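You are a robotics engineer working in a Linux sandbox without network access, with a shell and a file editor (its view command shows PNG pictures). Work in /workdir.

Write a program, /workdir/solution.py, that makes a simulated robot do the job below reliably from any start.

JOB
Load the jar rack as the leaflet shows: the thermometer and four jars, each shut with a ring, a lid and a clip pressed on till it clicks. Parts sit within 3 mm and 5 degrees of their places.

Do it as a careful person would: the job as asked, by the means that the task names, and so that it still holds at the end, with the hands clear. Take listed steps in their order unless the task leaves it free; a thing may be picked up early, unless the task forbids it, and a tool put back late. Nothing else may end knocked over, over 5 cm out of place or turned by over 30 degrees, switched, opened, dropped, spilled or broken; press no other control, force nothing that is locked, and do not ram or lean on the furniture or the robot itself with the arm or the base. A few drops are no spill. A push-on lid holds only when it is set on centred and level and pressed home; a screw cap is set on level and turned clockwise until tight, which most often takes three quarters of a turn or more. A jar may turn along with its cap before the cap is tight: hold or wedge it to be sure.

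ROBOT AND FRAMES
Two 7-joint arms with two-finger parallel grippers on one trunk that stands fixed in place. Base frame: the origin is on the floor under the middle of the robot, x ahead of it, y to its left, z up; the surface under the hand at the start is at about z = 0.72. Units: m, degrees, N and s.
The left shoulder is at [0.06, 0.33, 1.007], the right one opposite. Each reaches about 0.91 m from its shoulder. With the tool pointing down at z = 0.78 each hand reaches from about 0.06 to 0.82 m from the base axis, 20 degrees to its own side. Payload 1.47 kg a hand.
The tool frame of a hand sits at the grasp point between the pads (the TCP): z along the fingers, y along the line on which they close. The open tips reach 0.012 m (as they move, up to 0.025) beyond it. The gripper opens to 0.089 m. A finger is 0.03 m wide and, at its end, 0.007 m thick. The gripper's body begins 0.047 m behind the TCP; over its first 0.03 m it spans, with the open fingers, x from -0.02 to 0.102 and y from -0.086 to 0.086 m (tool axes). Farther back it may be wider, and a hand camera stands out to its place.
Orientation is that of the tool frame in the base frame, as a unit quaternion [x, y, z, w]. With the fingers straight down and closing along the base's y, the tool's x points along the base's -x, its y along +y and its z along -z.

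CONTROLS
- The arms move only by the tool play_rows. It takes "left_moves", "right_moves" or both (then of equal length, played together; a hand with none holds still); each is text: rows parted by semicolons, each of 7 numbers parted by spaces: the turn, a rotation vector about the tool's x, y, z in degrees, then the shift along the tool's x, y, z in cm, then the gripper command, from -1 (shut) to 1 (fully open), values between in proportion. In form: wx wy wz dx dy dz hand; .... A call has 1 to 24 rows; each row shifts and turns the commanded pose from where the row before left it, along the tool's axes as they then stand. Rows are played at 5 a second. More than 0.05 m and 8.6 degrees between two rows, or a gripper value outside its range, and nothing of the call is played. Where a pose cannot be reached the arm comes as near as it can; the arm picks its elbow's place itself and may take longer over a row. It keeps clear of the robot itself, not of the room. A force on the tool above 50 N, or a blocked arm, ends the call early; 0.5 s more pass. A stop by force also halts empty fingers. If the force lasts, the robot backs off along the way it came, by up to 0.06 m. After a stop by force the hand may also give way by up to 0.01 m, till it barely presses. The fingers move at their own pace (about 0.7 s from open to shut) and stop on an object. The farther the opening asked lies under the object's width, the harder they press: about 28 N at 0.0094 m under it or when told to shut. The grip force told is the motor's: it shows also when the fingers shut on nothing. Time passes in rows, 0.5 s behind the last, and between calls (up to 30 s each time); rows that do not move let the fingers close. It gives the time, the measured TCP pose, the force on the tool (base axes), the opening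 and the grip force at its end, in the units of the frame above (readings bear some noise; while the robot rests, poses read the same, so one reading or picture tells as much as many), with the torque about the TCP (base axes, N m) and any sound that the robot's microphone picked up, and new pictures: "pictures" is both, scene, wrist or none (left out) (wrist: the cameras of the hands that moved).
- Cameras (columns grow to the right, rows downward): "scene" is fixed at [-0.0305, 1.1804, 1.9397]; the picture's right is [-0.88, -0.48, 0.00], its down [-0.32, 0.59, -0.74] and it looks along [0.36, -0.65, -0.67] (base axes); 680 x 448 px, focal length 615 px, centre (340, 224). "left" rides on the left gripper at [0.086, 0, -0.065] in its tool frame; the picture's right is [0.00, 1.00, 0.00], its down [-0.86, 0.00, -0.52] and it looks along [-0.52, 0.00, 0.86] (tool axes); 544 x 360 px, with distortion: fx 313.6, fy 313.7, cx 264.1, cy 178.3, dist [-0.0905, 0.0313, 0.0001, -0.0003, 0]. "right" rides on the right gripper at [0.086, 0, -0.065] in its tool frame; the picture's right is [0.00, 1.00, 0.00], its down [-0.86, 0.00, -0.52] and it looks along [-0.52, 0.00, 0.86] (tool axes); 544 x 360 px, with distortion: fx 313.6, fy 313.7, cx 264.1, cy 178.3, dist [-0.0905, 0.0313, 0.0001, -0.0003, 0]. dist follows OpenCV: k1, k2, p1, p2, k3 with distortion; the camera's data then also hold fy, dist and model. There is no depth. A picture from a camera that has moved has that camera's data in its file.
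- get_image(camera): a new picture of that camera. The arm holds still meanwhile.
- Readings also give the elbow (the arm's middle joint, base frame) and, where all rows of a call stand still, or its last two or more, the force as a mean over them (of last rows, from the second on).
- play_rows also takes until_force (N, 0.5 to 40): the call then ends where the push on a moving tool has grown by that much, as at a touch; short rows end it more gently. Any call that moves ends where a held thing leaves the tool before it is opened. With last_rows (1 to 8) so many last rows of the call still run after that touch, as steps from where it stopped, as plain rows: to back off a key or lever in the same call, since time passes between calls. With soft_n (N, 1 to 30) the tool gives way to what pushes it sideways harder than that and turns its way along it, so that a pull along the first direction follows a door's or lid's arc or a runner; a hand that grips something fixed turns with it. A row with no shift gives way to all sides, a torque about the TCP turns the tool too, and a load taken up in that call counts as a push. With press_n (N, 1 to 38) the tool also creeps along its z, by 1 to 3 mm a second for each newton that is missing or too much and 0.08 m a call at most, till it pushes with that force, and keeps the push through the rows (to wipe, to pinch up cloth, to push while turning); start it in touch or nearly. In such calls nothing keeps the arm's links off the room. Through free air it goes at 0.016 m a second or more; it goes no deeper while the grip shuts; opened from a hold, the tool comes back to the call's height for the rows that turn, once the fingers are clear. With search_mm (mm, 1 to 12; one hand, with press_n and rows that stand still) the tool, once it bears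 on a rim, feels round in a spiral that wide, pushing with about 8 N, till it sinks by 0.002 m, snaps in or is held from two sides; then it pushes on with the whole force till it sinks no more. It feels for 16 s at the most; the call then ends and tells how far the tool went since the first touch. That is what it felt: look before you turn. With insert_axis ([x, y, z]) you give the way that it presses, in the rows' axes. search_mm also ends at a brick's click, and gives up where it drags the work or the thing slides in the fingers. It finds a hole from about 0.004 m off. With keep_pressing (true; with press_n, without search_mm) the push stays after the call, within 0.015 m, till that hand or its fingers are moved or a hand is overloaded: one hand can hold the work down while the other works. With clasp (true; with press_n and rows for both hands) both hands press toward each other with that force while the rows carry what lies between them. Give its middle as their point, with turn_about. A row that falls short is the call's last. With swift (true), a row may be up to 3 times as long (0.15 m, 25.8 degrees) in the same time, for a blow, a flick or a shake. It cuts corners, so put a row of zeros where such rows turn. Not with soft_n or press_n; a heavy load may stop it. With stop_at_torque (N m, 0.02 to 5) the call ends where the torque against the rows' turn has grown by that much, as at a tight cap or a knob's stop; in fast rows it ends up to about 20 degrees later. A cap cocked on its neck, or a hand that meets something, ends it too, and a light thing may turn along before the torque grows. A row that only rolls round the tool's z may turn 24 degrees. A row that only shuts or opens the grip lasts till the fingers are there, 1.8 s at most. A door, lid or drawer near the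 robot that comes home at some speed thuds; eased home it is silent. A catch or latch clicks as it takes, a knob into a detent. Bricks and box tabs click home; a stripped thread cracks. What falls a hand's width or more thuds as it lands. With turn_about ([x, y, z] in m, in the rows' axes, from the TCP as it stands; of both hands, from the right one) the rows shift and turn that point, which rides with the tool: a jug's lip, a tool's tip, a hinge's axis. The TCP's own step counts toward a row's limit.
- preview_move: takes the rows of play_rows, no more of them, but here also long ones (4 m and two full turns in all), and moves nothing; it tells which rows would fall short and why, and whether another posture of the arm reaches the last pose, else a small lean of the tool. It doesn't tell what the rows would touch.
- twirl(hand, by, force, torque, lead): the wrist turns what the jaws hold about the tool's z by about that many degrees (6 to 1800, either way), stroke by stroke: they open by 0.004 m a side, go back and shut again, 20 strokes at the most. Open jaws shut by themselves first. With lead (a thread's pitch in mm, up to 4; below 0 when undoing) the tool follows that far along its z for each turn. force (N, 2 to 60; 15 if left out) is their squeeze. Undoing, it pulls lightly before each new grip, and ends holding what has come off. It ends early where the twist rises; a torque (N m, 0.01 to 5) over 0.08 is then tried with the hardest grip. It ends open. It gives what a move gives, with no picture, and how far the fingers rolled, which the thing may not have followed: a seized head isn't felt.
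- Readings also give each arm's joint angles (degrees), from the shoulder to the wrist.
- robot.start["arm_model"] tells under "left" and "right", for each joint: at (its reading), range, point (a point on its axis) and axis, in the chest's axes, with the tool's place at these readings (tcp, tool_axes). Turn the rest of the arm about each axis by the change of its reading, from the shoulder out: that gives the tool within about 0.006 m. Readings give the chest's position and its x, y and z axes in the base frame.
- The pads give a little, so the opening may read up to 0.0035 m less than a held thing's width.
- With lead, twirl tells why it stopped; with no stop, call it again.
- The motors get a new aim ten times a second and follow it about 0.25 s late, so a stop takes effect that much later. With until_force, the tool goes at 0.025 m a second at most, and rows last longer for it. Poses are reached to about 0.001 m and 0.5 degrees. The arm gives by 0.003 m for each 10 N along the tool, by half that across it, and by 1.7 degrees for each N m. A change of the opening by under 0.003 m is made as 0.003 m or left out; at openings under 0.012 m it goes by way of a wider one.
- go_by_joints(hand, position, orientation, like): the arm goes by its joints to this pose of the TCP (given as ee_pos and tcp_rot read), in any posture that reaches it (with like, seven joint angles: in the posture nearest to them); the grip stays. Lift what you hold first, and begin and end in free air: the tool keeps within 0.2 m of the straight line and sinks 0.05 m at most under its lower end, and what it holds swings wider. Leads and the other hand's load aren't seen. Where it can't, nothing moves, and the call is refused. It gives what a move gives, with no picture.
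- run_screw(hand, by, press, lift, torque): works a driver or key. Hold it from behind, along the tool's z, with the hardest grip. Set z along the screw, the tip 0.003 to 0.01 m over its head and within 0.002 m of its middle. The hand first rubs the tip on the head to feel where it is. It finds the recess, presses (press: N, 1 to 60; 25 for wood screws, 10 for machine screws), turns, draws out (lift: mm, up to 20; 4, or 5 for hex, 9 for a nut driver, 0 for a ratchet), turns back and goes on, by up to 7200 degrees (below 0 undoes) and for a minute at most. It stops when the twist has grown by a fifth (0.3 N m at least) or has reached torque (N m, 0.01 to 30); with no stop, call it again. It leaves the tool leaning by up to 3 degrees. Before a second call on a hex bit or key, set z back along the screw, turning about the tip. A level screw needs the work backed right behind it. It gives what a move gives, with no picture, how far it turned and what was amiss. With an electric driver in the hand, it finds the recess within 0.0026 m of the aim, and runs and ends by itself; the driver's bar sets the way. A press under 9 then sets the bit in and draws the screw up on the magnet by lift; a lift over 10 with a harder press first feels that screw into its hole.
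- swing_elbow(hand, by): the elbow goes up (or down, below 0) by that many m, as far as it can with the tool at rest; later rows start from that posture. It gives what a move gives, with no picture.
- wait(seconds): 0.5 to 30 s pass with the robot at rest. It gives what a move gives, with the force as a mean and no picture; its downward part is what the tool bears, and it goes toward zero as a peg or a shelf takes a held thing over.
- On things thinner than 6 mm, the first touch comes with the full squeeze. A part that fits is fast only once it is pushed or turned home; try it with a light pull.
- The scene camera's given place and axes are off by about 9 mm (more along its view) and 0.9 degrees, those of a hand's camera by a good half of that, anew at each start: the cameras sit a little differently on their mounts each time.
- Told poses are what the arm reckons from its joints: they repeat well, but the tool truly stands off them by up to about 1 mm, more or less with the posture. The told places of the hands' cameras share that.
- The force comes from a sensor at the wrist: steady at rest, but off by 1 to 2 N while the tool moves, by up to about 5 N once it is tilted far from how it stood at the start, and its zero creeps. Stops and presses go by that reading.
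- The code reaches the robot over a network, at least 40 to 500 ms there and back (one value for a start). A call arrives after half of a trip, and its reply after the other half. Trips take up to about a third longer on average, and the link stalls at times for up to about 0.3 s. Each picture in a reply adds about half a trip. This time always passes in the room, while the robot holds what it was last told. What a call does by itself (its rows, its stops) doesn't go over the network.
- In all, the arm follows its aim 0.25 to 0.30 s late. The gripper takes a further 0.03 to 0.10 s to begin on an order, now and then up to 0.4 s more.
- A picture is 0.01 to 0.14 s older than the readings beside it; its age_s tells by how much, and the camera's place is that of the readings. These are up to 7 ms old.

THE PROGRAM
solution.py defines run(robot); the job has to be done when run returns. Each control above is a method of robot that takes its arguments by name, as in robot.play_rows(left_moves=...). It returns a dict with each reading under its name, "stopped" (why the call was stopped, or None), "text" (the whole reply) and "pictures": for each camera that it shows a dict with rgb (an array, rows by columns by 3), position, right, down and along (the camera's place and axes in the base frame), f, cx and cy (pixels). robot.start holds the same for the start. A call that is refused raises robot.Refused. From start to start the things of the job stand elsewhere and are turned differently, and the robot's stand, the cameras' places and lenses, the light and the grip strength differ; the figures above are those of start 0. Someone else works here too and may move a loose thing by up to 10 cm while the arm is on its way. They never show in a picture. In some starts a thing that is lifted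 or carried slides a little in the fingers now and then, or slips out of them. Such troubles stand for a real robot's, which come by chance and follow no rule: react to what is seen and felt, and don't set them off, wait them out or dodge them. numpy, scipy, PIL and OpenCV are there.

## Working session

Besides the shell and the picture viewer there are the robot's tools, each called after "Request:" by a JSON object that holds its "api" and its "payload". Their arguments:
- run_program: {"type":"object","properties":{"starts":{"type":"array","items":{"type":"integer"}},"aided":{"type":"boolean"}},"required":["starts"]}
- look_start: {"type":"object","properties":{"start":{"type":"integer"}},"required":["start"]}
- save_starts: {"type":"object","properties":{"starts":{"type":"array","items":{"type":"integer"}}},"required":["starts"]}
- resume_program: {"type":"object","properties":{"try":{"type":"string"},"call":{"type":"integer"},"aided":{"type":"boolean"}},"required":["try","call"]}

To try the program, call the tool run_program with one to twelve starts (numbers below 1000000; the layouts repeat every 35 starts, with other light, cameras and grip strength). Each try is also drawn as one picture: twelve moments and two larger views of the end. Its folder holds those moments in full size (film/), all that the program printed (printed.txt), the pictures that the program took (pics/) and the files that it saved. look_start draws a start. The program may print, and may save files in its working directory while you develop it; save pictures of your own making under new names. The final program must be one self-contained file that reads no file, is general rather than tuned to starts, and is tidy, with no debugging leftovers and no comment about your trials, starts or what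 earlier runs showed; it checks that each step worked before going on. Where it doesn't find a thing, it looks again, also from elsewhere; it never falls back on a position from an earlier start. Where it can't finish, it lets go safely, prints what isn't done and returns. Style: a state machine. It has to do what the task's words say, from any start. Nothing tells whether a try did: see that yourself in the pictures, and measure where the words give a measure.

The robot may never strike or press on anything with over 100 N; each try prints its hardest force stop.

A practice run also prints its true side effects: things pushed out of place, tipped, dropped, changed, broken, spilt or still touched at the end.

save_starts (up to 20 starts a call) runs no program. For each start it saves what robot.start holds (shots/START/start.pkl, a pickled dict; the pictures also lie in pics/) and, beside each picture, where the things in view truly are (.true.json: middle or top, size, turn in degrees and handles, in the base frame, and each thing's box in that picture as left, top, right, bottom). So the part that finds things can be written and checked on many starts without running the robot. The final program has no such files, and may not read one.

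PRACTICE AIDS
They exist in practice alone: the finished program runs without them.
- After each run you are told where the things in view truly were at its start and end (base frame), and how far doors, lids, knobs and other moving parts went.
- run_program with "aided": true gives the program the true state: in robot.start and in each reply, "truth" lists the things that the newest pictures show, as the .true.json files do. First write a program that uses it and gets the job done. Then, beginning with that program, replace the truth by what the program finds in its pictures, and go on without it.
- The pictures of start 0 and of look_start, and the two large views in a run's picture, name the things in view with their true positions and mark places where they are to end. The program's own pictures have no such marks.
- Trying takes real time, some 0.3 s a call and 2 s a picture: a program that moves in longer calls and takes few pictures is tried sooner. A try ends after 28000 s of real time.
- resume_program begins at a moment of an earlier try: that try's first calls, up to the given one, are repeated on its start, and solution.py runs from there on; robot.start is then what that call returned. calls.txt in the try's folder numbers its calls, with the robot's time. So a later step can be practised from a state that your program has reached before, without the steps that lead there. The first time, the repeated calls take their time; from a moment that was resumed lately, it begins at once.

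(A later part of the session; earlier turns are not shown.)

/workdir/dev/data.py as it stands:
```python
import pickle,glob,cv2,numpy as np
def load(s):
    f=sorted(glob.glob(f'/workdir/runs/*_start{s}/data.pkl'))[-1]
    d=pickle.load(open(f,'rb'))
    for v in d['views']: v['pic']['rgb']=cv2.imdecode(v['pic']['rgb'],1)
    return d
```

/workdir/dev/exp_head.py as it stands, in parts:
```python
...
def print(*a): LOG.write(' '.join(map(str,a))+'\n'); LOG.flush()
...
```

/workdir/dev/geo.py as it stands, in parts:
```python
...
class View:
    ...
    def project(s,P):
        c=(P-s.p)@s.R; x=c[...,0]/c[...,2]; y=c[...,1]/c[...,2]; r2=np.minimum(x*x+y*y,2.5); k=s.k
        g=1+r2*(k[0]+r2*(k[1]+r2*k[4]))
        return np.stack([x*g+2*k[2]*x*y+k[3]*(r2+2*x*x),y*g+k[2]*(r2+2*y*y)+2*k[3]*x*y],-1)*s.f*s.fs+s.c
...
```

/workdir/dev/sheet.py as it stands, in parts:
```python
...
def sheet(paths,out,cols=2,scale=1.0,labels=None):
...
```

View /workdir/out/a.png

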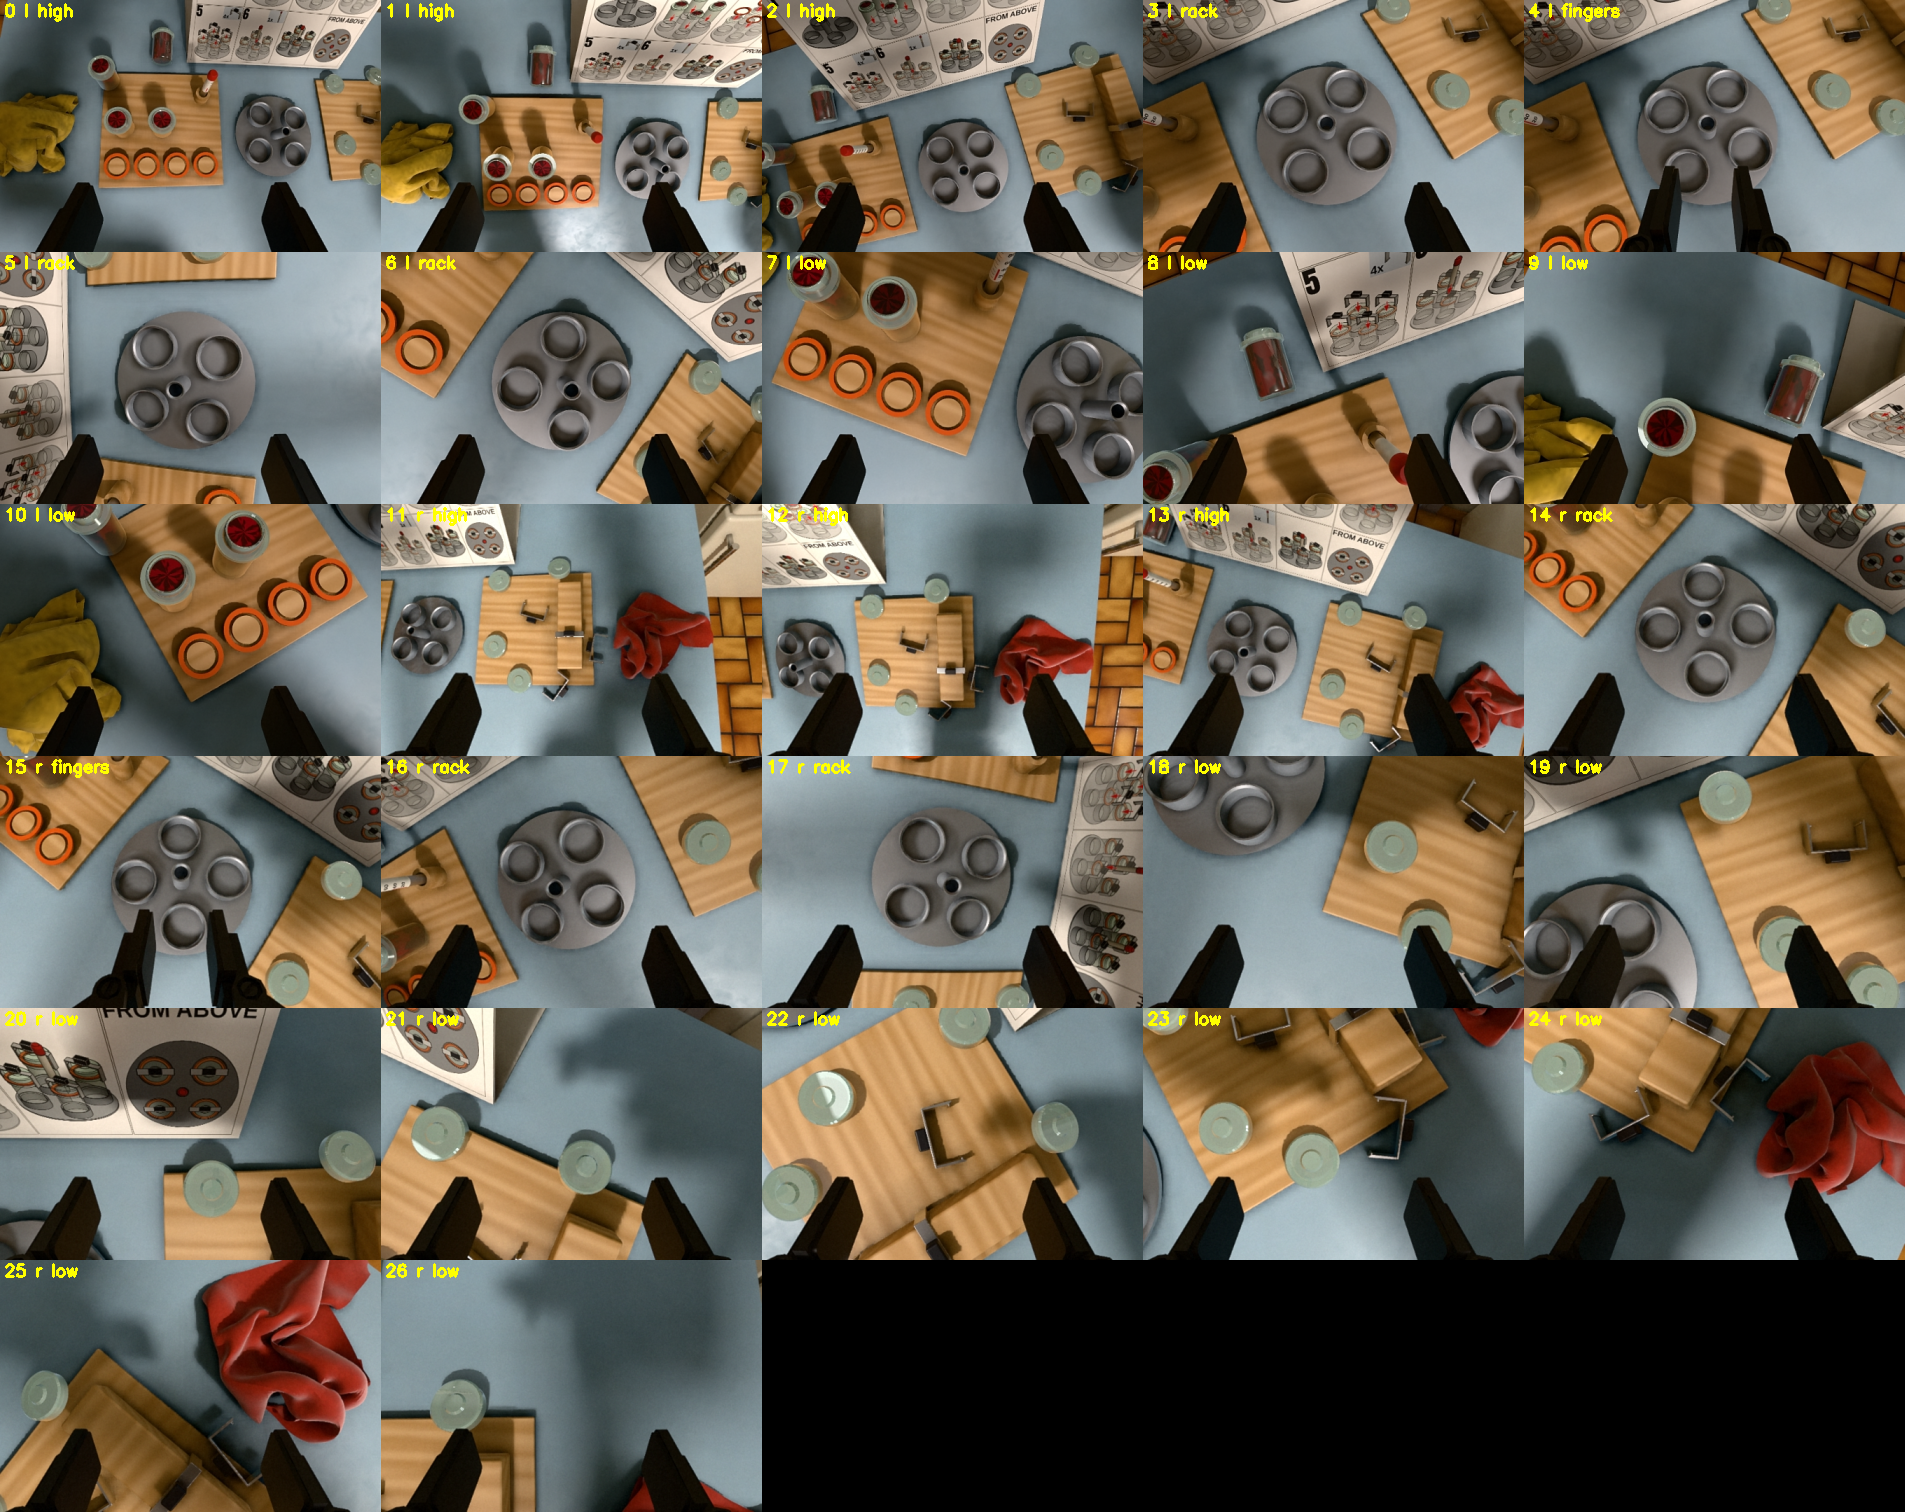

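Request:
{"api": "run_program", "payload": {"starts": [59,65,43,46,47,52,53,57,60,66,39,55], "aided": true}}

```text
start 59: the program ran to its end; ended at 106 s after 65 calls; force stops 0; side effects: none; picture: runs/015_start59/film.png
truly, at the start (base frame, m): jar rack middle [0.697, -0.064, 0.751], turned 94.0 degrees; cherry jar middle [0.671, -0.418, 0.769], turned 90.0 degrees; rubber sealing ring middle [0.756, -0.428, 0.74], turned 90.0 degrees; glass jar lid middle [0.723, 0.122, 0.737], turned 90.0 degrees; cherry jar middle [0.661, -0.315, 0.769], turned 18.0 degrees; rubber sealing ring middle [0.756, -0.365, 0.74], turned 90.0 degrees; glass jar lid middle [0.723, 0.207, 0.737], turned 90.0 degrees; cherry jar middle [0.578, -0.447, 0.769], turned 159.0 degrees; rubber sealing ring middle [0.756, -0.302, 0.74], turned 90.0 degrees; glass jar lid middle [0.584, 0.114, 0.737], turned 55.0 degrees; cherry jar middle [0.545, -0.354, 0.769], turned -46.0 degrees; rubber sealing ring middle [0.756, -0.239, 0.74], turned 90.0 degrees; glass jar lid middle [0.542, 0.201, 0.736], turned 7.0 degrees; preserving thermometer middle [0.601, -0.243, 0.798], turned 90.0 degrees; spring clip middle [0.789, 0.248, 0.735], turned -144.0 degrees; spring clip middle [0.765, 0.359, 0.732], turned -82.0 degrees
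truly, at the end (base frame, m): jar rack middle [0.697, -0.064, 0.751], turned 94.0 degrees; cherry jar middle [0.671, -0.418, 0.769], turned 90.0 degrees; rubber sealing ring middle [0.756, -0.428, 0.74], turned 90.0 degrees; glass jar lid middle [0.723, 0.122, 0.737], turned 90.0 degrees; cherry jar middle [0.661, -0.315, 0.769], turned 18.0 degrees; rubber sealing ring middle [0.756, -0.365, 0.74], turned 90.0 degrees; glass jar lid middle [0.723, 0.207, 0.737], turned 90.0 degrees; cherry jar middle [0.578, -0.447, 0.769], turned 159.0 degrees; rubber sealing ring middle [0.756, -0.302, 0.74], turned 90.0 degrees; glass jar lid middle [0.584, 0.114, 0.737], turned 55.0 degrees; cherry jar middle [0.545, -0.354, 0.769], turned -46.0 degrees; rubber sealing ring middle [0.756, -0.239, 0.74], turned 90.0 degrees; glass jar lid middle [0.542, 0.201, 0.736], turned 7.0 degrees; preserving thermometer middle [0.601, -0.243, 0.798], turned 90.0 degrees; spring clip middle [0.789, 0.248, 0.735], turned -144.0 degrees; spring clip middle [0.765, 0.359, 0.732], turned -82.0 degrees

start 65: the program ran to its end; ended at 140 s after 65 calls; force stops 0; side effects: none; picture: runs/015_start65/film.png
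truly, at the start (base frame, m): jar rack middle [0.671, -0.073, 0.751], turned 94.0 degrees; cherry jar middle [0.672, -0.44, 0.769], turned -172.0 degrees; rubber sealing ring middle [0.763, -0.425, 0.74], turned 90.0 degrees; glass jar lid middle [0.723, 0.122, 0.737], turned 90.0 degrees; cherry jar middle [0.688, -0.283, 0.769], turned -91.0 degrees; rubber sealing ring middle [0.763, -0.362, 0.74], turned 90.0 degrees; glass jar lid middle [0.844, 0.242, 0.728], turned -94.0 degrees; cherry jar middle [0.557, -0.425, 0.769], turned 116.0 degrees; rubber sealing ring middle [0.763, -0.299, 0.74], turned 90.0 degrees; glass jar lid middle [0.633, 0.122, 0.737], turned 90.0 degrees; cherry jar middle [0.605, -0.334, 0.769], turned 24.0 degrees; rubber sealing ring middle [0.763, -0.236, 0.74], turned 90.0 degrees; glass jar lid middle [0.538, 0.35, 0.733], turned -55.0 degrees; preserving thermometer middle [0.608, -0.24, 0.798], turned 90.0 degrees; spring clip middle [0.771, 0.204, 0.735], turned 57.0 degrees; spring clip middle [0.597, 0.245, 0.735], turned -173.0 degrees
truly, at the end (base frame, m): jar rack middle [0.671, -0.073, 0.751], turned 94.0 degrees; cherry jar middle [0.672, -0.44, 0.769], turned -172.0 degrees; rubber sealing ring middle [0.763, -0.425, 0.74], turned 90.0 degrees; glass jar lid middle [0.723, 0.122, 0.737], turned 90.0 degrees; cherry jar middle [0.688, -0.283, 0.769], turned -91.0 degrees; rubber sealing ring middle [0.763, -0.362, 0.74], turned 90.0 degrees; glass jar lid middle [0.844, 0.242, 0.728], turned -94.0 degrees; cherry jar middle [0.557, -0.425, 0.769], turned 116.0 degrees; rubber sealing ring middle [0.763, -0.299, 0.74], turned 90.0 degrees; glass jar lid middle [0.633, 0.122, 0.737], turned 90.0 degrees; cherry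 jar middle [0.605, -0.334, 0.769], turned 24.0 degrees; rubber sealing ring middle [0.763, -0.236, 0.74], turned 90.0 degrees; glass jar lid middle [0.538, 0.35, 0.733], turned -55.0 degrees; preserving thermometer middle [0.608, -0.24, 0.798], turned 90.0 degrees; spring clip middle [0.771, 0.204, 0.735], turned 57.0 degrees; spring clip middle [0.597, 0.245, 0.735], turned -173.0 degrees

start 43: the program ran to its end; ended at 130 s after 66 calls; force stops 0; side effects: none; picture: runs/015_start43/film.png
truly, at the start (base frame, m): jar rack middle [0.645, 0.074, 0.751], turned -94.0 degrees; cherry jar middle [0.633, 0.439, 0.769], turned -173.0 degrees; rubber sealing ring middle [0.537, 0.425, 0.74], turned -90.0 degrees; glass jar lid middle [0.577, -0.122, 0.737], turned -90.0 degrees; cherry jar middle [0.626, 0.298, 0.769], turned -136.0 degrees; rubber sealing ring middle [0.537, 0.362, 0.74], turned -90.0 degrees; glass jar lid middle [0.577, -0.207, 0.737], turned -90.0 degrees; cherry jar middle [0.722, 0.437, 0.769], turned -36.0 degrees; rubber sealing ring middle [0.537, 0.299, 0.74], turned -90.0 degrees; glass jar lid middle [0.667, -0.122, 0.737], turned -90.0 degrees; cherry jar middle [0.812, 0.319, 0.745], turned -79.0 degrees; rubber sealing ring middle [0.537, 0.236, 0.74], turned -90.0 degrees; glass jar lid middle [0.658, -0.198, 0.737], turned 5.0 degrees; preserving thermometer middle [0.692, 0.24, 0.798], turned -90.0 degrees; spring clip middle [0.481, -0.29, 0.731], turned -41.0 degrees; spring clip middle [0.764, -0.158, 0.741], turned -178.0 degrees
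truly, at the end (base frame, m): jar rack middle [0.645, 0.074, 0.751], turned -94.0 degrees; cherry jar middle [0.633, 0.439, 0.769], turned -173.0 degrees; rubber sealing ring middle [0.537, 0.425, 0.74], turned -90.0 degrees; glass jar lid middle [0.577, -0.122, 0.737], turned -90.0 degrees; cherry jar middle [0.626, 0.298, 0.769], turned -136.0 degrees; rubber sealing ring middle [0.537, 0.362, 0.74], turned -90.0 degrees; glass jar lid middle [0.577, -0.207, 0.737], turned -90.0 degrees; cherry jar middle [0.722, 0.437, 0.769], turned -36.0 degrees; rubber sealing ring middle [0.537, 0.299, 0.74], turned -90.0 degrees; glass jar lid middle [0.667, -0.122, 0.737], turned -90.0 degrees; cherry jar middle [0.812, 0.319, 0.745], turned -79.0 degrees; rubber sealing ring middle [0.537, 0.236, 0.74], turned -90.0 degrees; glass jar lid middle [0.658, -0.198, 0.737], turned 5.0 degrees; preserving thermometer middle [0.692, 0.24, 0.798], turned -90.0 degrees; spring clip middle [0.481, -0.29, 0.731], turned -41.0 degrees; spring clip middle [0.764, -0.158, 0.741], turned -178.0 degrees

start 46: the program ran to its end; ended at 115 s after 66 calls; force stops 0; side effects: none; picture: runs/015_start46/film.png
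truly, at the start (base frame, m): jar rack middle [0.603, 0.127, 0.751], turned -88.0 degrees; cherry jar middle [0.667, 0.497, 0.769], turned -48.0 degrees; rubber sealing ring middle [0.587, 0.475, 0.74], turned -90.0 degrees; glass jar lid middle [0.627, -0.072, 0.737], turned -90.0 degrees; cherry jar middle [0.672, 0.38, 0.769], turned -90.0 degrees; rubber sealing ring middle [0.587, 0.412, 0.74], turned -90.0 degrees; glass jar lid middle [0.538, -0.2, 0.736], turned -9.0 degrees; cherry jar middle [0.87, 0.465, 0.745], turned 112.0 degrees; rubber sealing ring middle [0.587, 0.349, 0.74], turned -90.0 degrees; glass jar lid middle [0.717, -0.072, 0.737], turned -90.0 degrees; cherry jar middle [0.801, 0.371, 0.769], turned -110.0 degrees; rubber sealing ring middle [0.587, 0.286, 0.74], turned -90.0 degrees; glass jar lid middle [0.717, -0.157, 0.737], turned -90.0 degrees; preserving thermometer middle [0.742, 0.29, 0.798], turned -90.0 degrees; spring clip middle [0.548, -0.119, 0.735], turned -170.0 degrees; spring clip middle [0.785, -0.136, 0.735], turned -90.0 degrees
truly, at the end (base frame, m): jar rack middle [0.603, 0.127, 0.751], turned -88.0 degrees; cherry jar middle [0.667, 0.497, 0.769], turned -48.0 degrees; rubber sealing ring middle [0.587, 0.475, 0.74], turned -90.0 degrees; glass jar lid middle [0.627, -0.072, 0.737], turned -90.0 degrees; cherry jar middle [0.672, 0.38, 0.769], turned -90.0 degrees; rubber sealing ring middle [0.587, 0.412, 0.74], turned -90.0 degrees; glass jar lid middle [0.538, -0.2, 0.736], turned -9.0 degrees; cherry jar middle [0.87, 0.465, 0.745], turned 112.0 degrees; rubber sealing ring middle [0.587, 0.349, 0.74], turned -90.0 degrees; glass jar lid middle [0.717, -0.072, 0.737], turned -90.0 degrees; cherry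 jar middle [0.801, 0.371, 0.769], turned -110.0 degrees; rubber sealing ring middle [0.587, 0.286, 0.74], turned -90.0 degrees; glass jar lid middle [0.717, -0.157, 0.737], turned -90.0 degrees; preserving thermometer middle [0.742, 0.29, 0.798], turned -90.0 degrees; spring clip middle [0.548, -0.119, 0.735], turned -170.0 degrees; spring clip middle [0.785, -0.136, 0.735], turned -90.0 degrees

start 47: the program ran to its end; ended at 130 s after 66 calls; force stops 0; side effects: none; picture: runs/015_start47/film.png
truly, at the start (base frame, m): jar rack middle [0.617, 0.003, 0.751], turned -83.0 degrees; cherry jar middle [0.624, 0.345, 0.769], turned 32.0 degrees; rubber sealing ring middle [0.537, 0.375, 0.74], turned -90.0 degrees; glass jar lid middle [0.577, -0.172, 0.737], turned -90.0 degrees; cherry jar middle [0.628, 0.231, 0.769], turned 94.0 degrees; rubber sealing ring middle [0.537, 0.312, 0.74], turned -90.0 degrees; glass jar lid middle [0.539, -0.278, 0.737], turned 87.0 degrees; cherry jar middle [0.728, 0.366, 0.769], turned -148.0 degrees; rubber sealing ring middle [0.537, 0.249, 0.74], turned -90.0 degrees; glass jar lid middle [0.683, -0.169, 0.737], turned 133.0 degrees; cherry jar middle [0.815, 0.255, 0.746], turned -99.0 degrees; rubber sealing ring middle [0.537, 0.186, 0.74], turned -90.0 degrees; glass jar lid middle [0.633, -0.26, 0.737], turned 170.0 degrees; preserving thermometer middle [0.692, 0.19, 0.798], turned -90.0 degrees; spring clip middle [0.485, -0.319, 0.733], turned -95.0 degrees; spring clip middle [0.598, -0.345, 0.753], turned -90.0 degrees
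truly, at the end (base frame, m): jar rack middle [0.617, 0.003, 0.751], turned -83.0 degrees; cherry jar middle [0.624, 0.345, 0.769], turned 32.0 degrees; rubber sealing ring middle [0.537, 0.375, 0.74], turned -90.0 degrees; glass jar lid middle [0.577, -0.172, 0.737], turned -90.0 degrees; cherry jar middle [0.628, 0.231, 0.769], turned 94.0 degrees; rubber sealing ring middle [0.537, 0.312, 0.74], turned -90.0 degrees; glass jar lid middle [0.539, -0.278, 0.737], turned 87.0 degrees; cherry jar middle [0.728, 0.366, 0.769], turned -148.0 degrees; rubber sealing ring middle [0.537, 0.249, 0.74], turned -90.0 degrees; glass jar lid middle [0.683, -0.169, 0.737], turned 133.0 degrees; cherry jar middle [0.815, 0.255, 0.746], turned -99.0 degrees; rubber sealing ring middle [0.537, 0.186, 0.74], turned -90.0 degrees; glass jar lid middle [0.633, -0.26, 0.737], turned 170.0 degrees; preserving thermometer middle [0.692, 0.19, 0.798], turned -90.0 degrees; spring clip middle [0.485, -0.319, 0.733], turned -95.0 degrees; spring clip middle [0.598, -0.345, 0.753], turned -90.0 degrees

start 52: the program ran to its end; ended at 123 s after 66 calls; force stops 0; side effects: none; picture: runs/015_start52/film.png
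truly, at the start (base frame, m): jar rack middle [0.661, 0.127, 0.751], turned -93.0 degrees; cherry jar middle [0.672, 0.465, 0.769], turned -90.0 degrees; rubber sealing ring middle [0.587, 0.475, 0.74], turned -90.0 degrees; glass jar lid middle [0.627, -0.072, 0.737], turned -90.0 degrees; cherry jar middle [0.72, 0.374, 0.769], turned 82.0 degrees; rubber sealing ring middle [0.587, 0.412, 0.74], turned -90.0 degrees; glass jar lid middle [0.545, -0.182, 0.737], turned 104.0 degrees; cherry jar middle [0.757, 0.465, 0.769], turned -90.0 degrees; rubber sealing ring middle [0.587, 0.349, 0.74], turned -90.0 degrees; glass jar lid middle [0.717, -0.072, 0.737], turned -90.0 degrees; cherry jar middle [0.869, 0.402, 0.745], turned 113.0 degrees; rubber sealing ring middle [0.587, 0.286, 0.74], turned -90.0 degrees; glass jar lid middle [0.803, -0.296, 0.733], turned -11.0 degrees; preserving thermometer middle [0.742, 0.29, 0.798], turned -90.0 degrees; spring clip middle [0.6, -0.245, 0.753], turned -90.0 degrees; spring clip middle [0.647, -0.144, 0.735], turned 76.0 degrees
truly, at the end (base frame, m): jar rack middle [0.661, 0.127, 0.751], turned -93.0 degrees; cherry jar middle [0.672, 0.465, 0.769], turned -90.0 degrees; rubber sealing ring middle [0.587, 0.475, 0.74], turned -90.0 degrees; glass jar lid middle [0.627, -0.072, 0.737], turned -90.0 degrees; cherry jar middle [0.72, 0.374, 0.769], turned 82.0 degrees; rubber sealing ring middle [0.587, 0.412, 0.74], turned -90.0 degrees; glass jar lid middle [0.545, -0.182, 0.737], turned 104.0 degrees; cherry jar middle [0.757, 0.465, 0.769], turned -90.0 degrees; rubber sealing ring middle [0.587, 0.349, 0.74], turned -90.0 degrees; glass jar lid middle [0.717, -0.072, 0.737], turned -90.0 degrees; cherry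 jar middle [0.869, 0.402, 0.745], turned 113.0 degrees; rubber sealing ring middle [0.587, 0.286, 0.74], turned -90.0 degrees; glass jar lid middle [0.803, -0.296, 0.733], turned -11.0 degrees; preserving thermometer middle [0.742, 0.29, 0.798], turned -90.0 degrees; spring clip middle [0.6, -0.245, 0.753], turned -90.0 degrees; spring clip middle [0.647, -0.144, 0.735], turned 76.0 degrees

start 53: the program ran to its end; ended at 133 s after 66 calls; force stops 0; side effects: none; picture: runs/015_start53/film.png
truly, at the start (base frame, m): jar rack middle [0.626, 0.004, 0.751], turned 6.0 degrees; cherry jar middle [0.631, 0.392, 0.769], turned 90.0 degrees; rubber sealing ring middle [0.537, 0.375, 0.74], turned -90.0 degrees; glass jar lid middle [0.577, -0.172, 0.737], turned -90.0 degrees; cherry jar middle [0.622, 0.28, 0.769], turned -90.0 degrees; rubber sealing ring middle [0.537, 0.312, 0.74], turned -90.0 degrees; glass jar lid middle [0.474, -0.275, 0.733], turned 28.0 degrees; cherry jar middle [0.813, 0.353, 0.746], turned 88.0 degrees; rubber sealing ring middle [0.537, 0.249, 0.74], turned -90.0 degrees; glass jar lid middle [0.71, -0.166, 0.737], turned -55.0 degrees; cherry jar middle [0.707, 0.28, 0.769], turned -90.0 degrees; rubber sealing ring middle [0.537, 0.186, 0.74], turned -90.0 degrees; glass jar lid middle [0.606, -0.252, 0.737], turned 111.0 degrees; preserving thermometer middle [0.692, 0.19, 0.798], turned -90.0 degrees; spring clip middle [0.485, -0.344, 0.734], turned -135.0 degrees; spring clip middle [0.608, -0.401, 0.735], turned 164.0 degrees
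truly, at the end (base frame, m): jar rack middle [0.626, 0.004, 0.751], turned 6.0 degrees; cherry jar middle [0.631, 0.392, 0.769], turned 90.0 degrees; rubber sealing ring middle [0.537, 0.375, 0.74], turned -90.0 degrees; glass jar lid middle [0.577, -0.172, 0.737], turned -90.0 degrees; cherry jar middle [0.622, 0.28, 0.769], turned -90.0 degrees; rubber sealing ring middle [0.537, 0.312, 0.74], turned -90.0 degrees; glass jar lid middle [0.474, -0.275, 0.733], turned 28.0 degrees; cherry jar middle [0.813, 0.353, 0.746], turned 88.0 degrees; rubber sealing ring middle [0.537, 0.249, 0.74], turned -90.0 degrees; cherry jar middle [0.707, 0.28, 0.769], turned -90.0 degrees; rubber sealing ring middle [0.537, 0.186, 0.74], turned -90.0 degrees; glass jar lid middle [0.606, -0.252, 0.737], turned 111.0 degrees; spring clip middle [0.485, -0.344, 0.734], turned -135.0 degrees; spring clip middle [0.608, -0.401, 0.735], turned 164.0 degrees

start 57: the program ran to its end; ended at 148 s after 67 calls; force stops 0; side effects: none; picture: runs/015_start57/film.png
truly, at the start (base frame, m): jar rack middle [0.544, -0.046, 0.751], turned -6.0 degrees; cherry jar middle [0.622, 0.315, 0.769], turned -90.0 degrees; rubber sealing ring middle [0.537, 0.325, 0.74], turned -90.0 degrees; glass jar lid middle [0.577, -0.222, 0.737], turned -90.0 degrees; cherry jar middle [0.687, 0.235, 0.769], turned 132.0 degrees; rubber sealing ring middle [0.537, 0.262, 0.74], turned -90.0 degrees; glass jar lid middle [0.483, -0.375, 0.735], turned -105.0 degrees; cherry jar middle [0.712, 0.333, 0.769], turned 24.0 degrees; rubber sealing ring middle [0.537, 0.199, 0.74], turned -90.0 degrees; glass jar lid middle [0.654, -0.213, 0.737], turned -75.0 degrees; cherry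 jar middle [0.825, 0.226, 0.745], turned -109.0 degrees; rubber sealing ring middle [0.537, 0.136, 0.74], turned -90.0 degrees; glass jar lid middle [0.667, -0.307, 0.737], turned -90.0 degrees; preserving thermometer middle [0.692, 0.14, 0.798], turned -90.0 degrees; spring clip middle [0.564, -0.337, 0.735], turned 167.0 degrees; spring clip middle [0.736, -0.448, 0.735], turned -123.0 degrees
truly, at the end (base frame, m): jar rack middle [0.544, -0.046, 0.751], turned -6.0 degrees; cherry jar middle [0.622, 0.315, 0.769], turned -90.0 degrees; rubber sealing ring middle [0.537, 0.325, 0.74], turned -90.0 degrees; glass jar lid middle [0.577, -0.222, 0.737], turned -90.0 degrees; cherry jar middle [0.687, 0.235, 0.769], turned 132.0 degrees; rubber sealing ring middle [0.537, 0.262, 0.74], turned -90.0 degrees; glass jar lid middle [0.483, -0.375, 0.735], turned -105.0 degrees; cherry jar middle [0.712, 0.333, 0.769], turned 24.0 degrees; rubber sealing ring middle [0.537, 0.199, 0.74], turned -90.0 degrees; glass jar lid middle [0.654, -0.213, 0.737], turned -75.0 degrees; cherry jar middle [0.825, 0.226, 0.745], turned -109.0 degrees; rubber sealing ring middle [0.537, 0.136, 0.74], turned -90.0 degrees; glass jar lid middle [0.667, -0.307, 0.737], turned -90.0 degrees; preserving thermometer middle [0.692, 0.14, 0.798], turned -90.0 degrees; spring clip middle [0.564, -0.337, 0.735], turned 167.0 degrees; spring clip middle [0.736, -0.448, 0.735], turned -123.0 degrees

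start 60: the program ran to its end; ended at 124 s after 65 calls; force stops 0; side effects: none; picture: runs/015_start60/film.png
truly, at the start (base frame, m): jar rack middle [0.629, 0.159, 0.751], turned -80.0 degrees; cherry jar middle [0.623, 0.542, 0.769], turned -169.0 degrees; rubber sealing ring middle [0.537, 0.525, 0.74], turned -90.0 degrees; glass jar lid middle [0.53, -0.02, 0.737], turned 145.0 degrees; cherry jar middle [0.667, 0.412, 0.769], turned -15.0 degrees; rubber sealing ring middle [0.537, 0.462, 0.74], turned -90.0 degrees; glass jar lid middle [0.577, -0.107, 0.737], turned -90.0 degrees; cherry jar middle [0.739, 0.54, 0.769], turned -127.0 degrees; rubber sealing ring middle [0.537, 0.399, 0.74], turned -90.0 degrees; glass jar lid middle [0.667, -0.022, 0.737], turned -90.0 degrees; cherry jar middle [0.813, 0.46, 0.746], turned 88.0 degrees; rubber sealing ring middle [0.537, 0.336, 0.74], turned -90.0 degrees; glass jar lid middle [0.667, -0.107, 0.737], turned -90.0 degrees; preserving thermometer middle [0.692, 0.34, 0.798], turned -90.0 degrees; spring clip middle [0.507, -0.172, 0.735], turned -123.0 degrees; spring clip middle [0.696, -0.253, 0.733], turned 5.0 degrees
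truly, at the end (base frame, m): jar rack middle [0.629, 0.159, 0.751], turned -80.0 degrees; cherry jar middle [0.623, 0.542, 0.769], turned -169.0 degrees; rubber sealing ring middle [0.537, 0.525, 0.74], turned -90.0 degrees; glass jar lid middle [0.53, -0.02, 0.737], turned 145.0 degrees; cherry jar middle [0.667, 0.412, 0.769], turned -15.0 degrees; rubber sealing ring middle [0.537, 0.462, 0.74], turned -90.0 degrees; glass jar lid middle [0.577, -0.107, 0.737], turned -90.0 degrees; cherry jar middle [0.739, 0.54, 0.769], turned -127.0 degrees; rubber sealing ring middle [0.537, 0.399, 0.74], turned -90.0 degrees; glass jar lid middle [0.667, -0.022, 0.737], turned -90.0 degrees; cherry jar middle [0.813, 0.46, 0.746], turned 88.0 degrees; rubber sealing ring middle [0.537, 0.336, 0.74], turned -90.0 degrees; glass jar lid middle [0.667, -0.107, 0.737], turned -90.0 degrees; preserving thermometer middle [0.692, 0.34, 0.798], turned -90.0 degrees; spring clip middle [0.507, -0.172, 0.735], turned -123.0 degrees; spring clip middle [0.696, -0.253, 0.733], turned 5.0 degrees

start 66: the program ran to its end; ended at 130 s after 67 calls; force stops 0; side effects: none; picture: runs/015_start66/film.png
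truly, at the start (base frame, m): jar rack middle [0.584, 0.06, 0.751], turned -102.0 degrees; cherry jar middle [0.622, 0.415, 0.769], turned -90.0 degrees; rubber sealing ring middle [0.537, 0.425, 0.74], turned -90.0 degrees; glass jar lid middle [0.577, -0.122, 0.737], turned -90.0 degrees; cherry jar middle [0.61, 0.333, 0.769], turned 101.0 degrees; rubber sealing ring middle [0.537, 0.362, 0.74], turned -90.0 degrees; glass jar lid middle [0.547, -0.216, 0.737], turned -79.0 degrees; cherry jar middle [0.813, 0.458, 0.745], turned -88.0 degrees; rubber sealing ring middle [0.537, 0.299, 0.74], turned -90.0 degrees; glass jar lid middle [0.709, -0.12, 0.737], turned 88.0 degrees; cherry jar middle [0.717, 0.373, 0.769], turned -1.0 degrees; rubber sealing ring middle [0.537, 0.236, 0.74], turned -90.0 degrees; glass jar lid middle [0.667, -0.207, 0.737], turned -90.0 degrees; preserving thermometer middle [0.692, 0.24, 0.798], turned -90.0 degrees; spring clip middle [0.448, -0.252, 0.726], turned 47.0 degrees; spring clip middle [0.526, -0.345, 0.735], turned 166.0 degrees
truly, at the end (base frame, m): jar rack middle [0.584, 0.06, 0.751], turned -102.0 degrees; cherry jar middle [0.622, 0.415, 0.769], turned -90.0 degrees; rubber sealing ring middle [0.537, 0.425, 0.74], turned -90.0 degrees; glass jar lid middle [0.577, -0.122, 0.737], turned -90.0 degrees; cherry jar middle [0.61, 0.333, 0.769], turned 101.0 degrees; rubber sealing ring middle [0.537, 0.362, 0.74], turned -90.0 degrees; glass jar lid middle [0.547, -0.216, 0.737], turned -79.0 degrees; cherry jar middle [0.813, 0.458, 0.745], turned -88.0 degrees; rubber sealing ring middle [0.537, 0.299, 0.74], turned -90.0 degrees; glass jar lid middle [0.709, -0.12, 0.737], turned 88.0 degrees; cherry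 jar middle [0.717, 0.373, 0.769], turned -1.0 degrees; rubber sealing ring middle [0.537, 0.236, 0.74], turned -90.0 degrees; glass jar lid middle [0.667, -0.207, 0.737], turned -90.0 degrees; preserving thermometer middle [0.692, 0.24, 0.798], turned -90.0 degrees; spring clip middle [0.448, -0.252, 0.726], turned 47.0 degrees; spring clip middle [0.526, -0.345, 0.735], turned 166.0 degrees

start 39: the program ran to its end; ended at 120 s after 65 calls; force stops 0; side effects: none; picture: runs/015_start39/film.png
truly, at the start (base frame, m): jar rack middle [0.651, -0.036, 0.751], turned -83.0 degrees; cherry jar middle [0.622, 0.315, 0.769], turned -90.0 degrees; rubber sealing ring middle [0.537, 0.325, 0.74], turned -90.0 degrees; glass jar lid middle [0.527, -0.214, 0.737], turned -138.0 degrees; cherry jar middle [0.622, 0.23, 0.769], turned -90.0 degrees; rubber sealing ring middle [0.537, 0.262, 0.74], turned -90.0 degrees; glass jar lid middle [0.448, -0.33, 0.728], turned -6.0 degrees; cherry jar middle [0.748, 0.316, 0.769], turned -100.0 degrees; rubber sealing ring middle [0.537, 0.199, 0.74], turned -90.0 degrees; glass jar lid middle [0.667, -0.222, 0.737], turned -90.0 degrees; cherry jar middle [0.707, 0.23, 0.769], turned -90.0 degrees; rubber sealing ring middle [0.537, 0.136, 0.74], turned -90.0 degrees; glass jar lid middle [0.667, -0.307, 0.737], turned -90.0 degrees; preserving thermometer middle [0.692, 0.14, 0.798], turned -90.0 degrees; spring clip middle [0.55, -0.395, 0.753], turned -90.0 degrees; spring clip middle [0.766, -0.396, 0.732], turned -5.0 degrees
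truly, at the end (base frame, m): jar rack middle [0.651, -0.036, 0.751], turned -83.0 degrees; cherry jar middle [0.622, 0.315, 0.769], turned -90.0 degrees; rubber sealing ring middle [0.537, 0.325, 0.74], turned -90.0 degrees; glass jar lid middle [0.527, -0.214, 0.737], turned -138.0 degrees; cherry jar middle [0.622, 0.23, 0.769], turned -90.0 degrees; rubber sealing ring middle [0.537, 0.262, 0.74], turned -90.0 degrees; glass jar lid middle [0.448, -0.33, 0.728], turned -6.0 degrees; cherry jar middle [0.748, 0.316, 0.769], turned -100.0 degrees; rubber sealing ring middle [0.537, 0.199, 0.74], turned -90.0 degrees; glass jar lid middle [0.667, -0.222, 0.737], turned -90.0 degrees; cherry jar middle [0.707, 0.23, 0.769], turned -90.0 degrees; rubber sealing ring middle [0.537, 0.136, 0.74], turned -90.0 degrees; glass jar lid middle [0.667, -0.307, 0.737], turned -90.0 degrees; preserving thermometer middle [0.692, 0.14, 0.798], turned -90.0 degrees; spring clip middle [0.55, -0.395, 0.753], turned -90.0 degrees; spring clip middle [0.766, -0.396, 0.732], turned -5.0 degrees

start 55: the program ran to its end; ended at 133 s after 68 calls; force stops 0; side effects: none; picture: runs/015_start55/film.png
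truly, at the start (base frame, m): jar rack middle [0.546, 0.051, 0.751], turned 172.0 degrees; cherry jar middle [0.622, 0.415, 0.769], turned -90.0 degrees; rubber sealing ring middle [0.537, 0.425, 0.74], turned -90.0 degrees; glass jar lid middle [0.577, -0.122, 0.737], turned -90.0 degrees; cherry jar middle [0.611, 0.278, 0.769], turned 158.0 degrees; rubber sealing ring middle [0.537, 0.362, 0.74], turned -90.0 degrees; glass jar lid middle [0.479, -0.258, 0.734], turned 154.0 degrees; cherry jar middle [0.714, 0.443, 0.769], turned 143.0 degrees; rubber sealing ring middle [0.537, 0.299, 0.74], turned -90.0 degrees; glass jar lid middle [0.667, -0.122, 0.737], turned -90.0 degrees; cherry jar middle [0.701, 0.298, 0.769], turned 165.0 degrees; rubber sealing ring middle [0.537, 0.236, 0.74], turned -90.0 degrees; glass jar lid middle [0.482, -0.346, 0.733], turned 155.0 degrees; preserving thermometer middle [0.692, 0.24, 0.798], turned -90.0 degrees; spring clip middle [0.55, -0.295, 0.753], turned -90.0 degrees; spring clip middle [0.653, -0.238, 0.735], turned -86.0 degrees
truly, at the end (base frame, m): jar rack middle [0.546, 0.051, 0.751], turned 172.0 degrees; cherry jar middle [0.622, 0.415, 0.769], turned -90.0 degrees; rubber sealing ring middle [0.537, 0.425, 0.74], turned -90.0 degrees; cherry jar middle [0.611, 0.278, 0.769], turned 158.0 degrees; rubber sealing ring middle [0.537, 0.362, 0.74], turned -90.0 degrees; glass jar lid middle [0.479, -0.258, 0.734], turned 154.0 degrees; cherry jar middle [0.714, 0.443, 0.769], turned 143.0 degrees; rubber sealing ring middle [0.537, 0.299, 0.74], turned -90.0 degrees; glass jar lid middle [0.667, -0.122, 0.737], turned -90.0 degrees; cherry jar middle [0.701, 0.298, 0.769], turned 165.0 degrees; rubber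 sealing ring middle [0.537, 0.236, 0.74], turned -90.0 degrees; glass jar lid middle [0.482, -0.346, 0.733], turned 155.0 degrees; preserving thermometer middle [0.692, 0.24, 0.798], turned -90.0 degrees; spring clip middle [0.55, -0.295, 0.753], turned -90.0 degrees; spring clip middle [0.738, -0.237, 0.735], turned 43.0 degrees; spring clip middle [0.718, -0.329, 0.735], turned 48.0 degrees
```

```bash
cd /workdir && ls runs/015_start*/data.pkl | wc -l && grep -h -E "STOP|no ik" runs/015_start*/log.txt | sort | uniq -c
python - <<'E'
import sys; sys.path.insert(0,'dev')
from data import *; from sheet import sheet
ims=[];lab=[]
for s in (35,42,59,65,43,46,47,52,53,57,60,66,39,55):
    d=load(s); turned=s in(42,59,65)
    v=[v for v in d['views'] if v['tag']=='high' and (v['side']=='right')!=turned][1]
    ims.append(v['pic']['rgb'][:330,60:500,::-1]); lab.append(s)
sheet(ims,'out/a.png',4,1.1,lab)
E
```

```text
12
```

View /workdir/out/a.png

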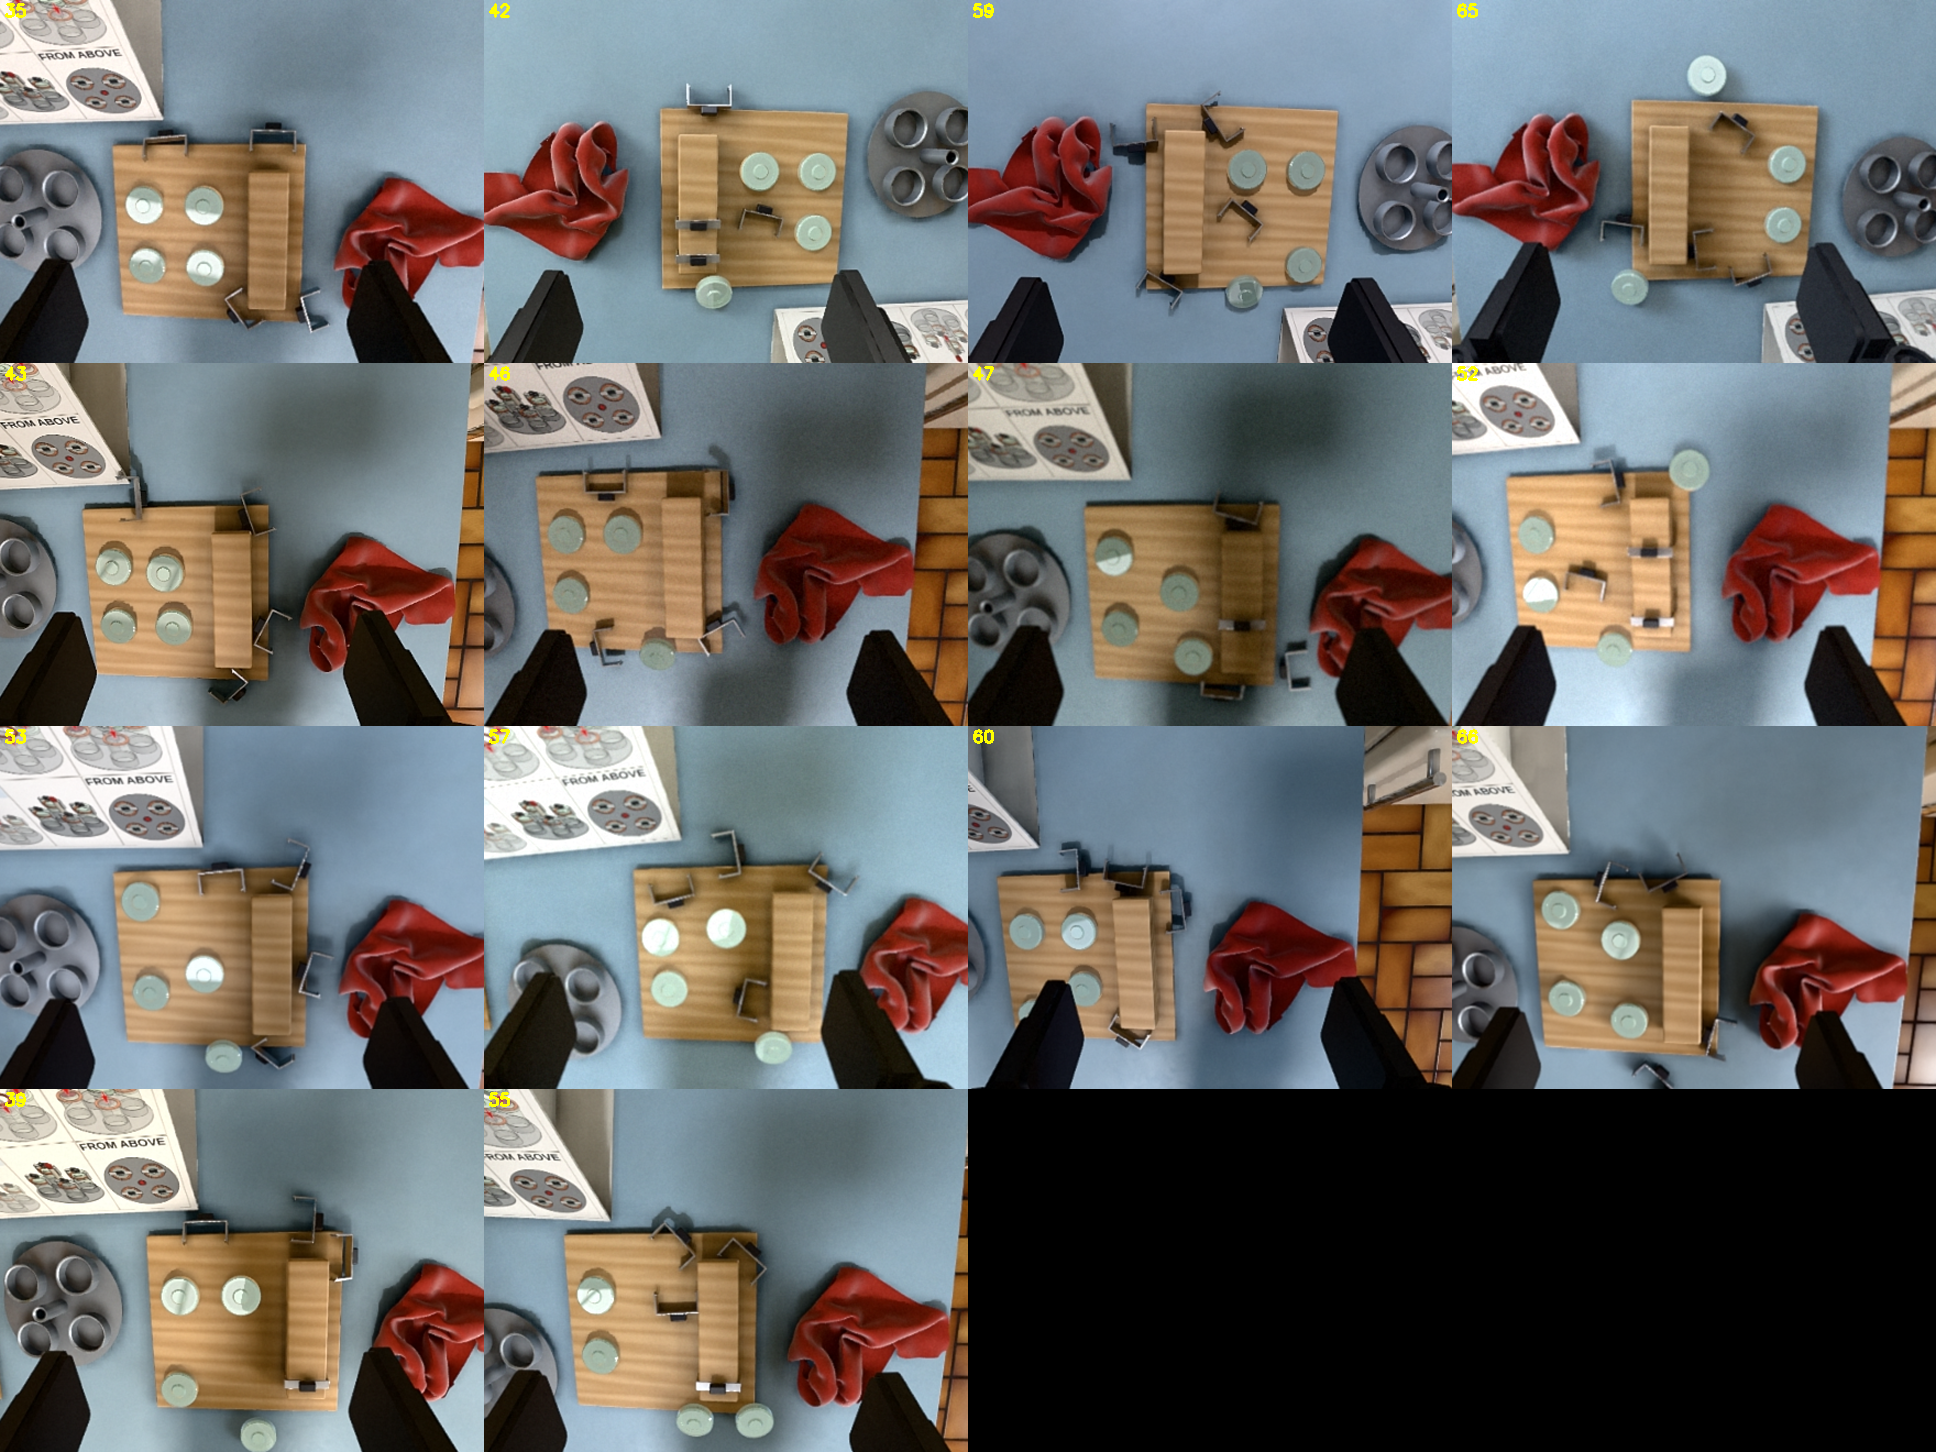

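```bash
cd /workdir && python - <<'E'
import sys; sys.path.insert(0,'dev')
from data import *; from sheet import sheet; from geo import View
ims=[];lab=[]
for s in (42,55,52,39):
    d=load(s)
    for t in d['truth']:
        if 'clip' not in t['name']: continue
        print(s,t)
        c=np.array(t['centre']); L=[]
        for i,v in enumerate(d['views']):
            V=View(v['pic']); u=V.project(c[None])[0]; dist=np.linalg.norm(V.p-c)
            if 60<u[0]<484 and 50<u[1]<250 and v['tag']=='low' and (c-V.p)@V.R[:,2]>0: L.append((dist,i,u,V))
        L.sort(key=lambda l:l[0])
        for dist,i,u,V in L[:3]:
            h=int(0.045*314/dist); x,y=u.astype(int); im=cv2.copyMakeBorder(V.rgb[...,::-1],99,99,99,99,0)[y+99-h:y+99+h,x+99-h:x+99+h]
            ims.append(cv2.resize(im,(380,380),interpolation=cv2.INTER_CUBIC)); lab.append(f'{s} v{i} t{t["tilt"]}')
sheet(ims[:20],'out/a.png',5,1,lab)
E
```

```text
42 {'name': 'spring clip', 'centre': [0.819, 0.28, 0.732], 'size': [0.061, 0.012, 0.042], 'yaw': -90.0, 'tilt': 73, 'foot_top_z': [0.72, 0.744]}
42 {'name': 'spring clip', 'centre': [0.653, 0.202, 0.735], 'size': [0.061, 0.012, 0.042], 'yaw': 77.0, 'tilt': 90, 'foot_top_z': [0.729, 0.741]}
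55 {'name': 'spring clip', 'centre': [0.55, -0.295, 0.753], 'size': [0.061, 0.012, 0.042], 'yaw': -90.0, 'tilt': 0, 'foot_top_z': [0.732, 0.774]}
55 {'name': 'spring clip', 'centre': [0.653, -0.238, 0.735], 'size': [0.061, 0.012, 0.042], 'yaw': -86.0, 'tilt': 90, 'foot_top_z': [0.729, 0.741]}
52 {'name': 'spring clip', 'centre': [0.6, -0.245, 0.753], 'size': [0.061, 0.012, 0.042], 'yaw': -90.0, 'tilt': 0, 'foot_top_z': [0.732, 0.774]}
52 {'name': 'spring clip', 'centre': [0.647, -0.144, 0.735], 'size': [0.061, 0.012, 0.042], 'yaw': 76.0, 'tilt': 90, 'foot_top_z': [0.729, 0.741]}
39 {'name': 'spring clip', 'centre': [0.55, -0.395, 0.753], 'size': [0.061, 0.012, 0.042], 'yaw': -90.0, 'tilt': 0, 'foot_top_z': [0.732, 0.774]}
39 {'name': 'spring clip', 'centre': [0.766, -0.396, 0.732], 'size': [0.061, 0.012, 0.042], 'yaw': -5.0, 'tilt': 90, 'foot_top_z': [0.72, 0.745]}
```

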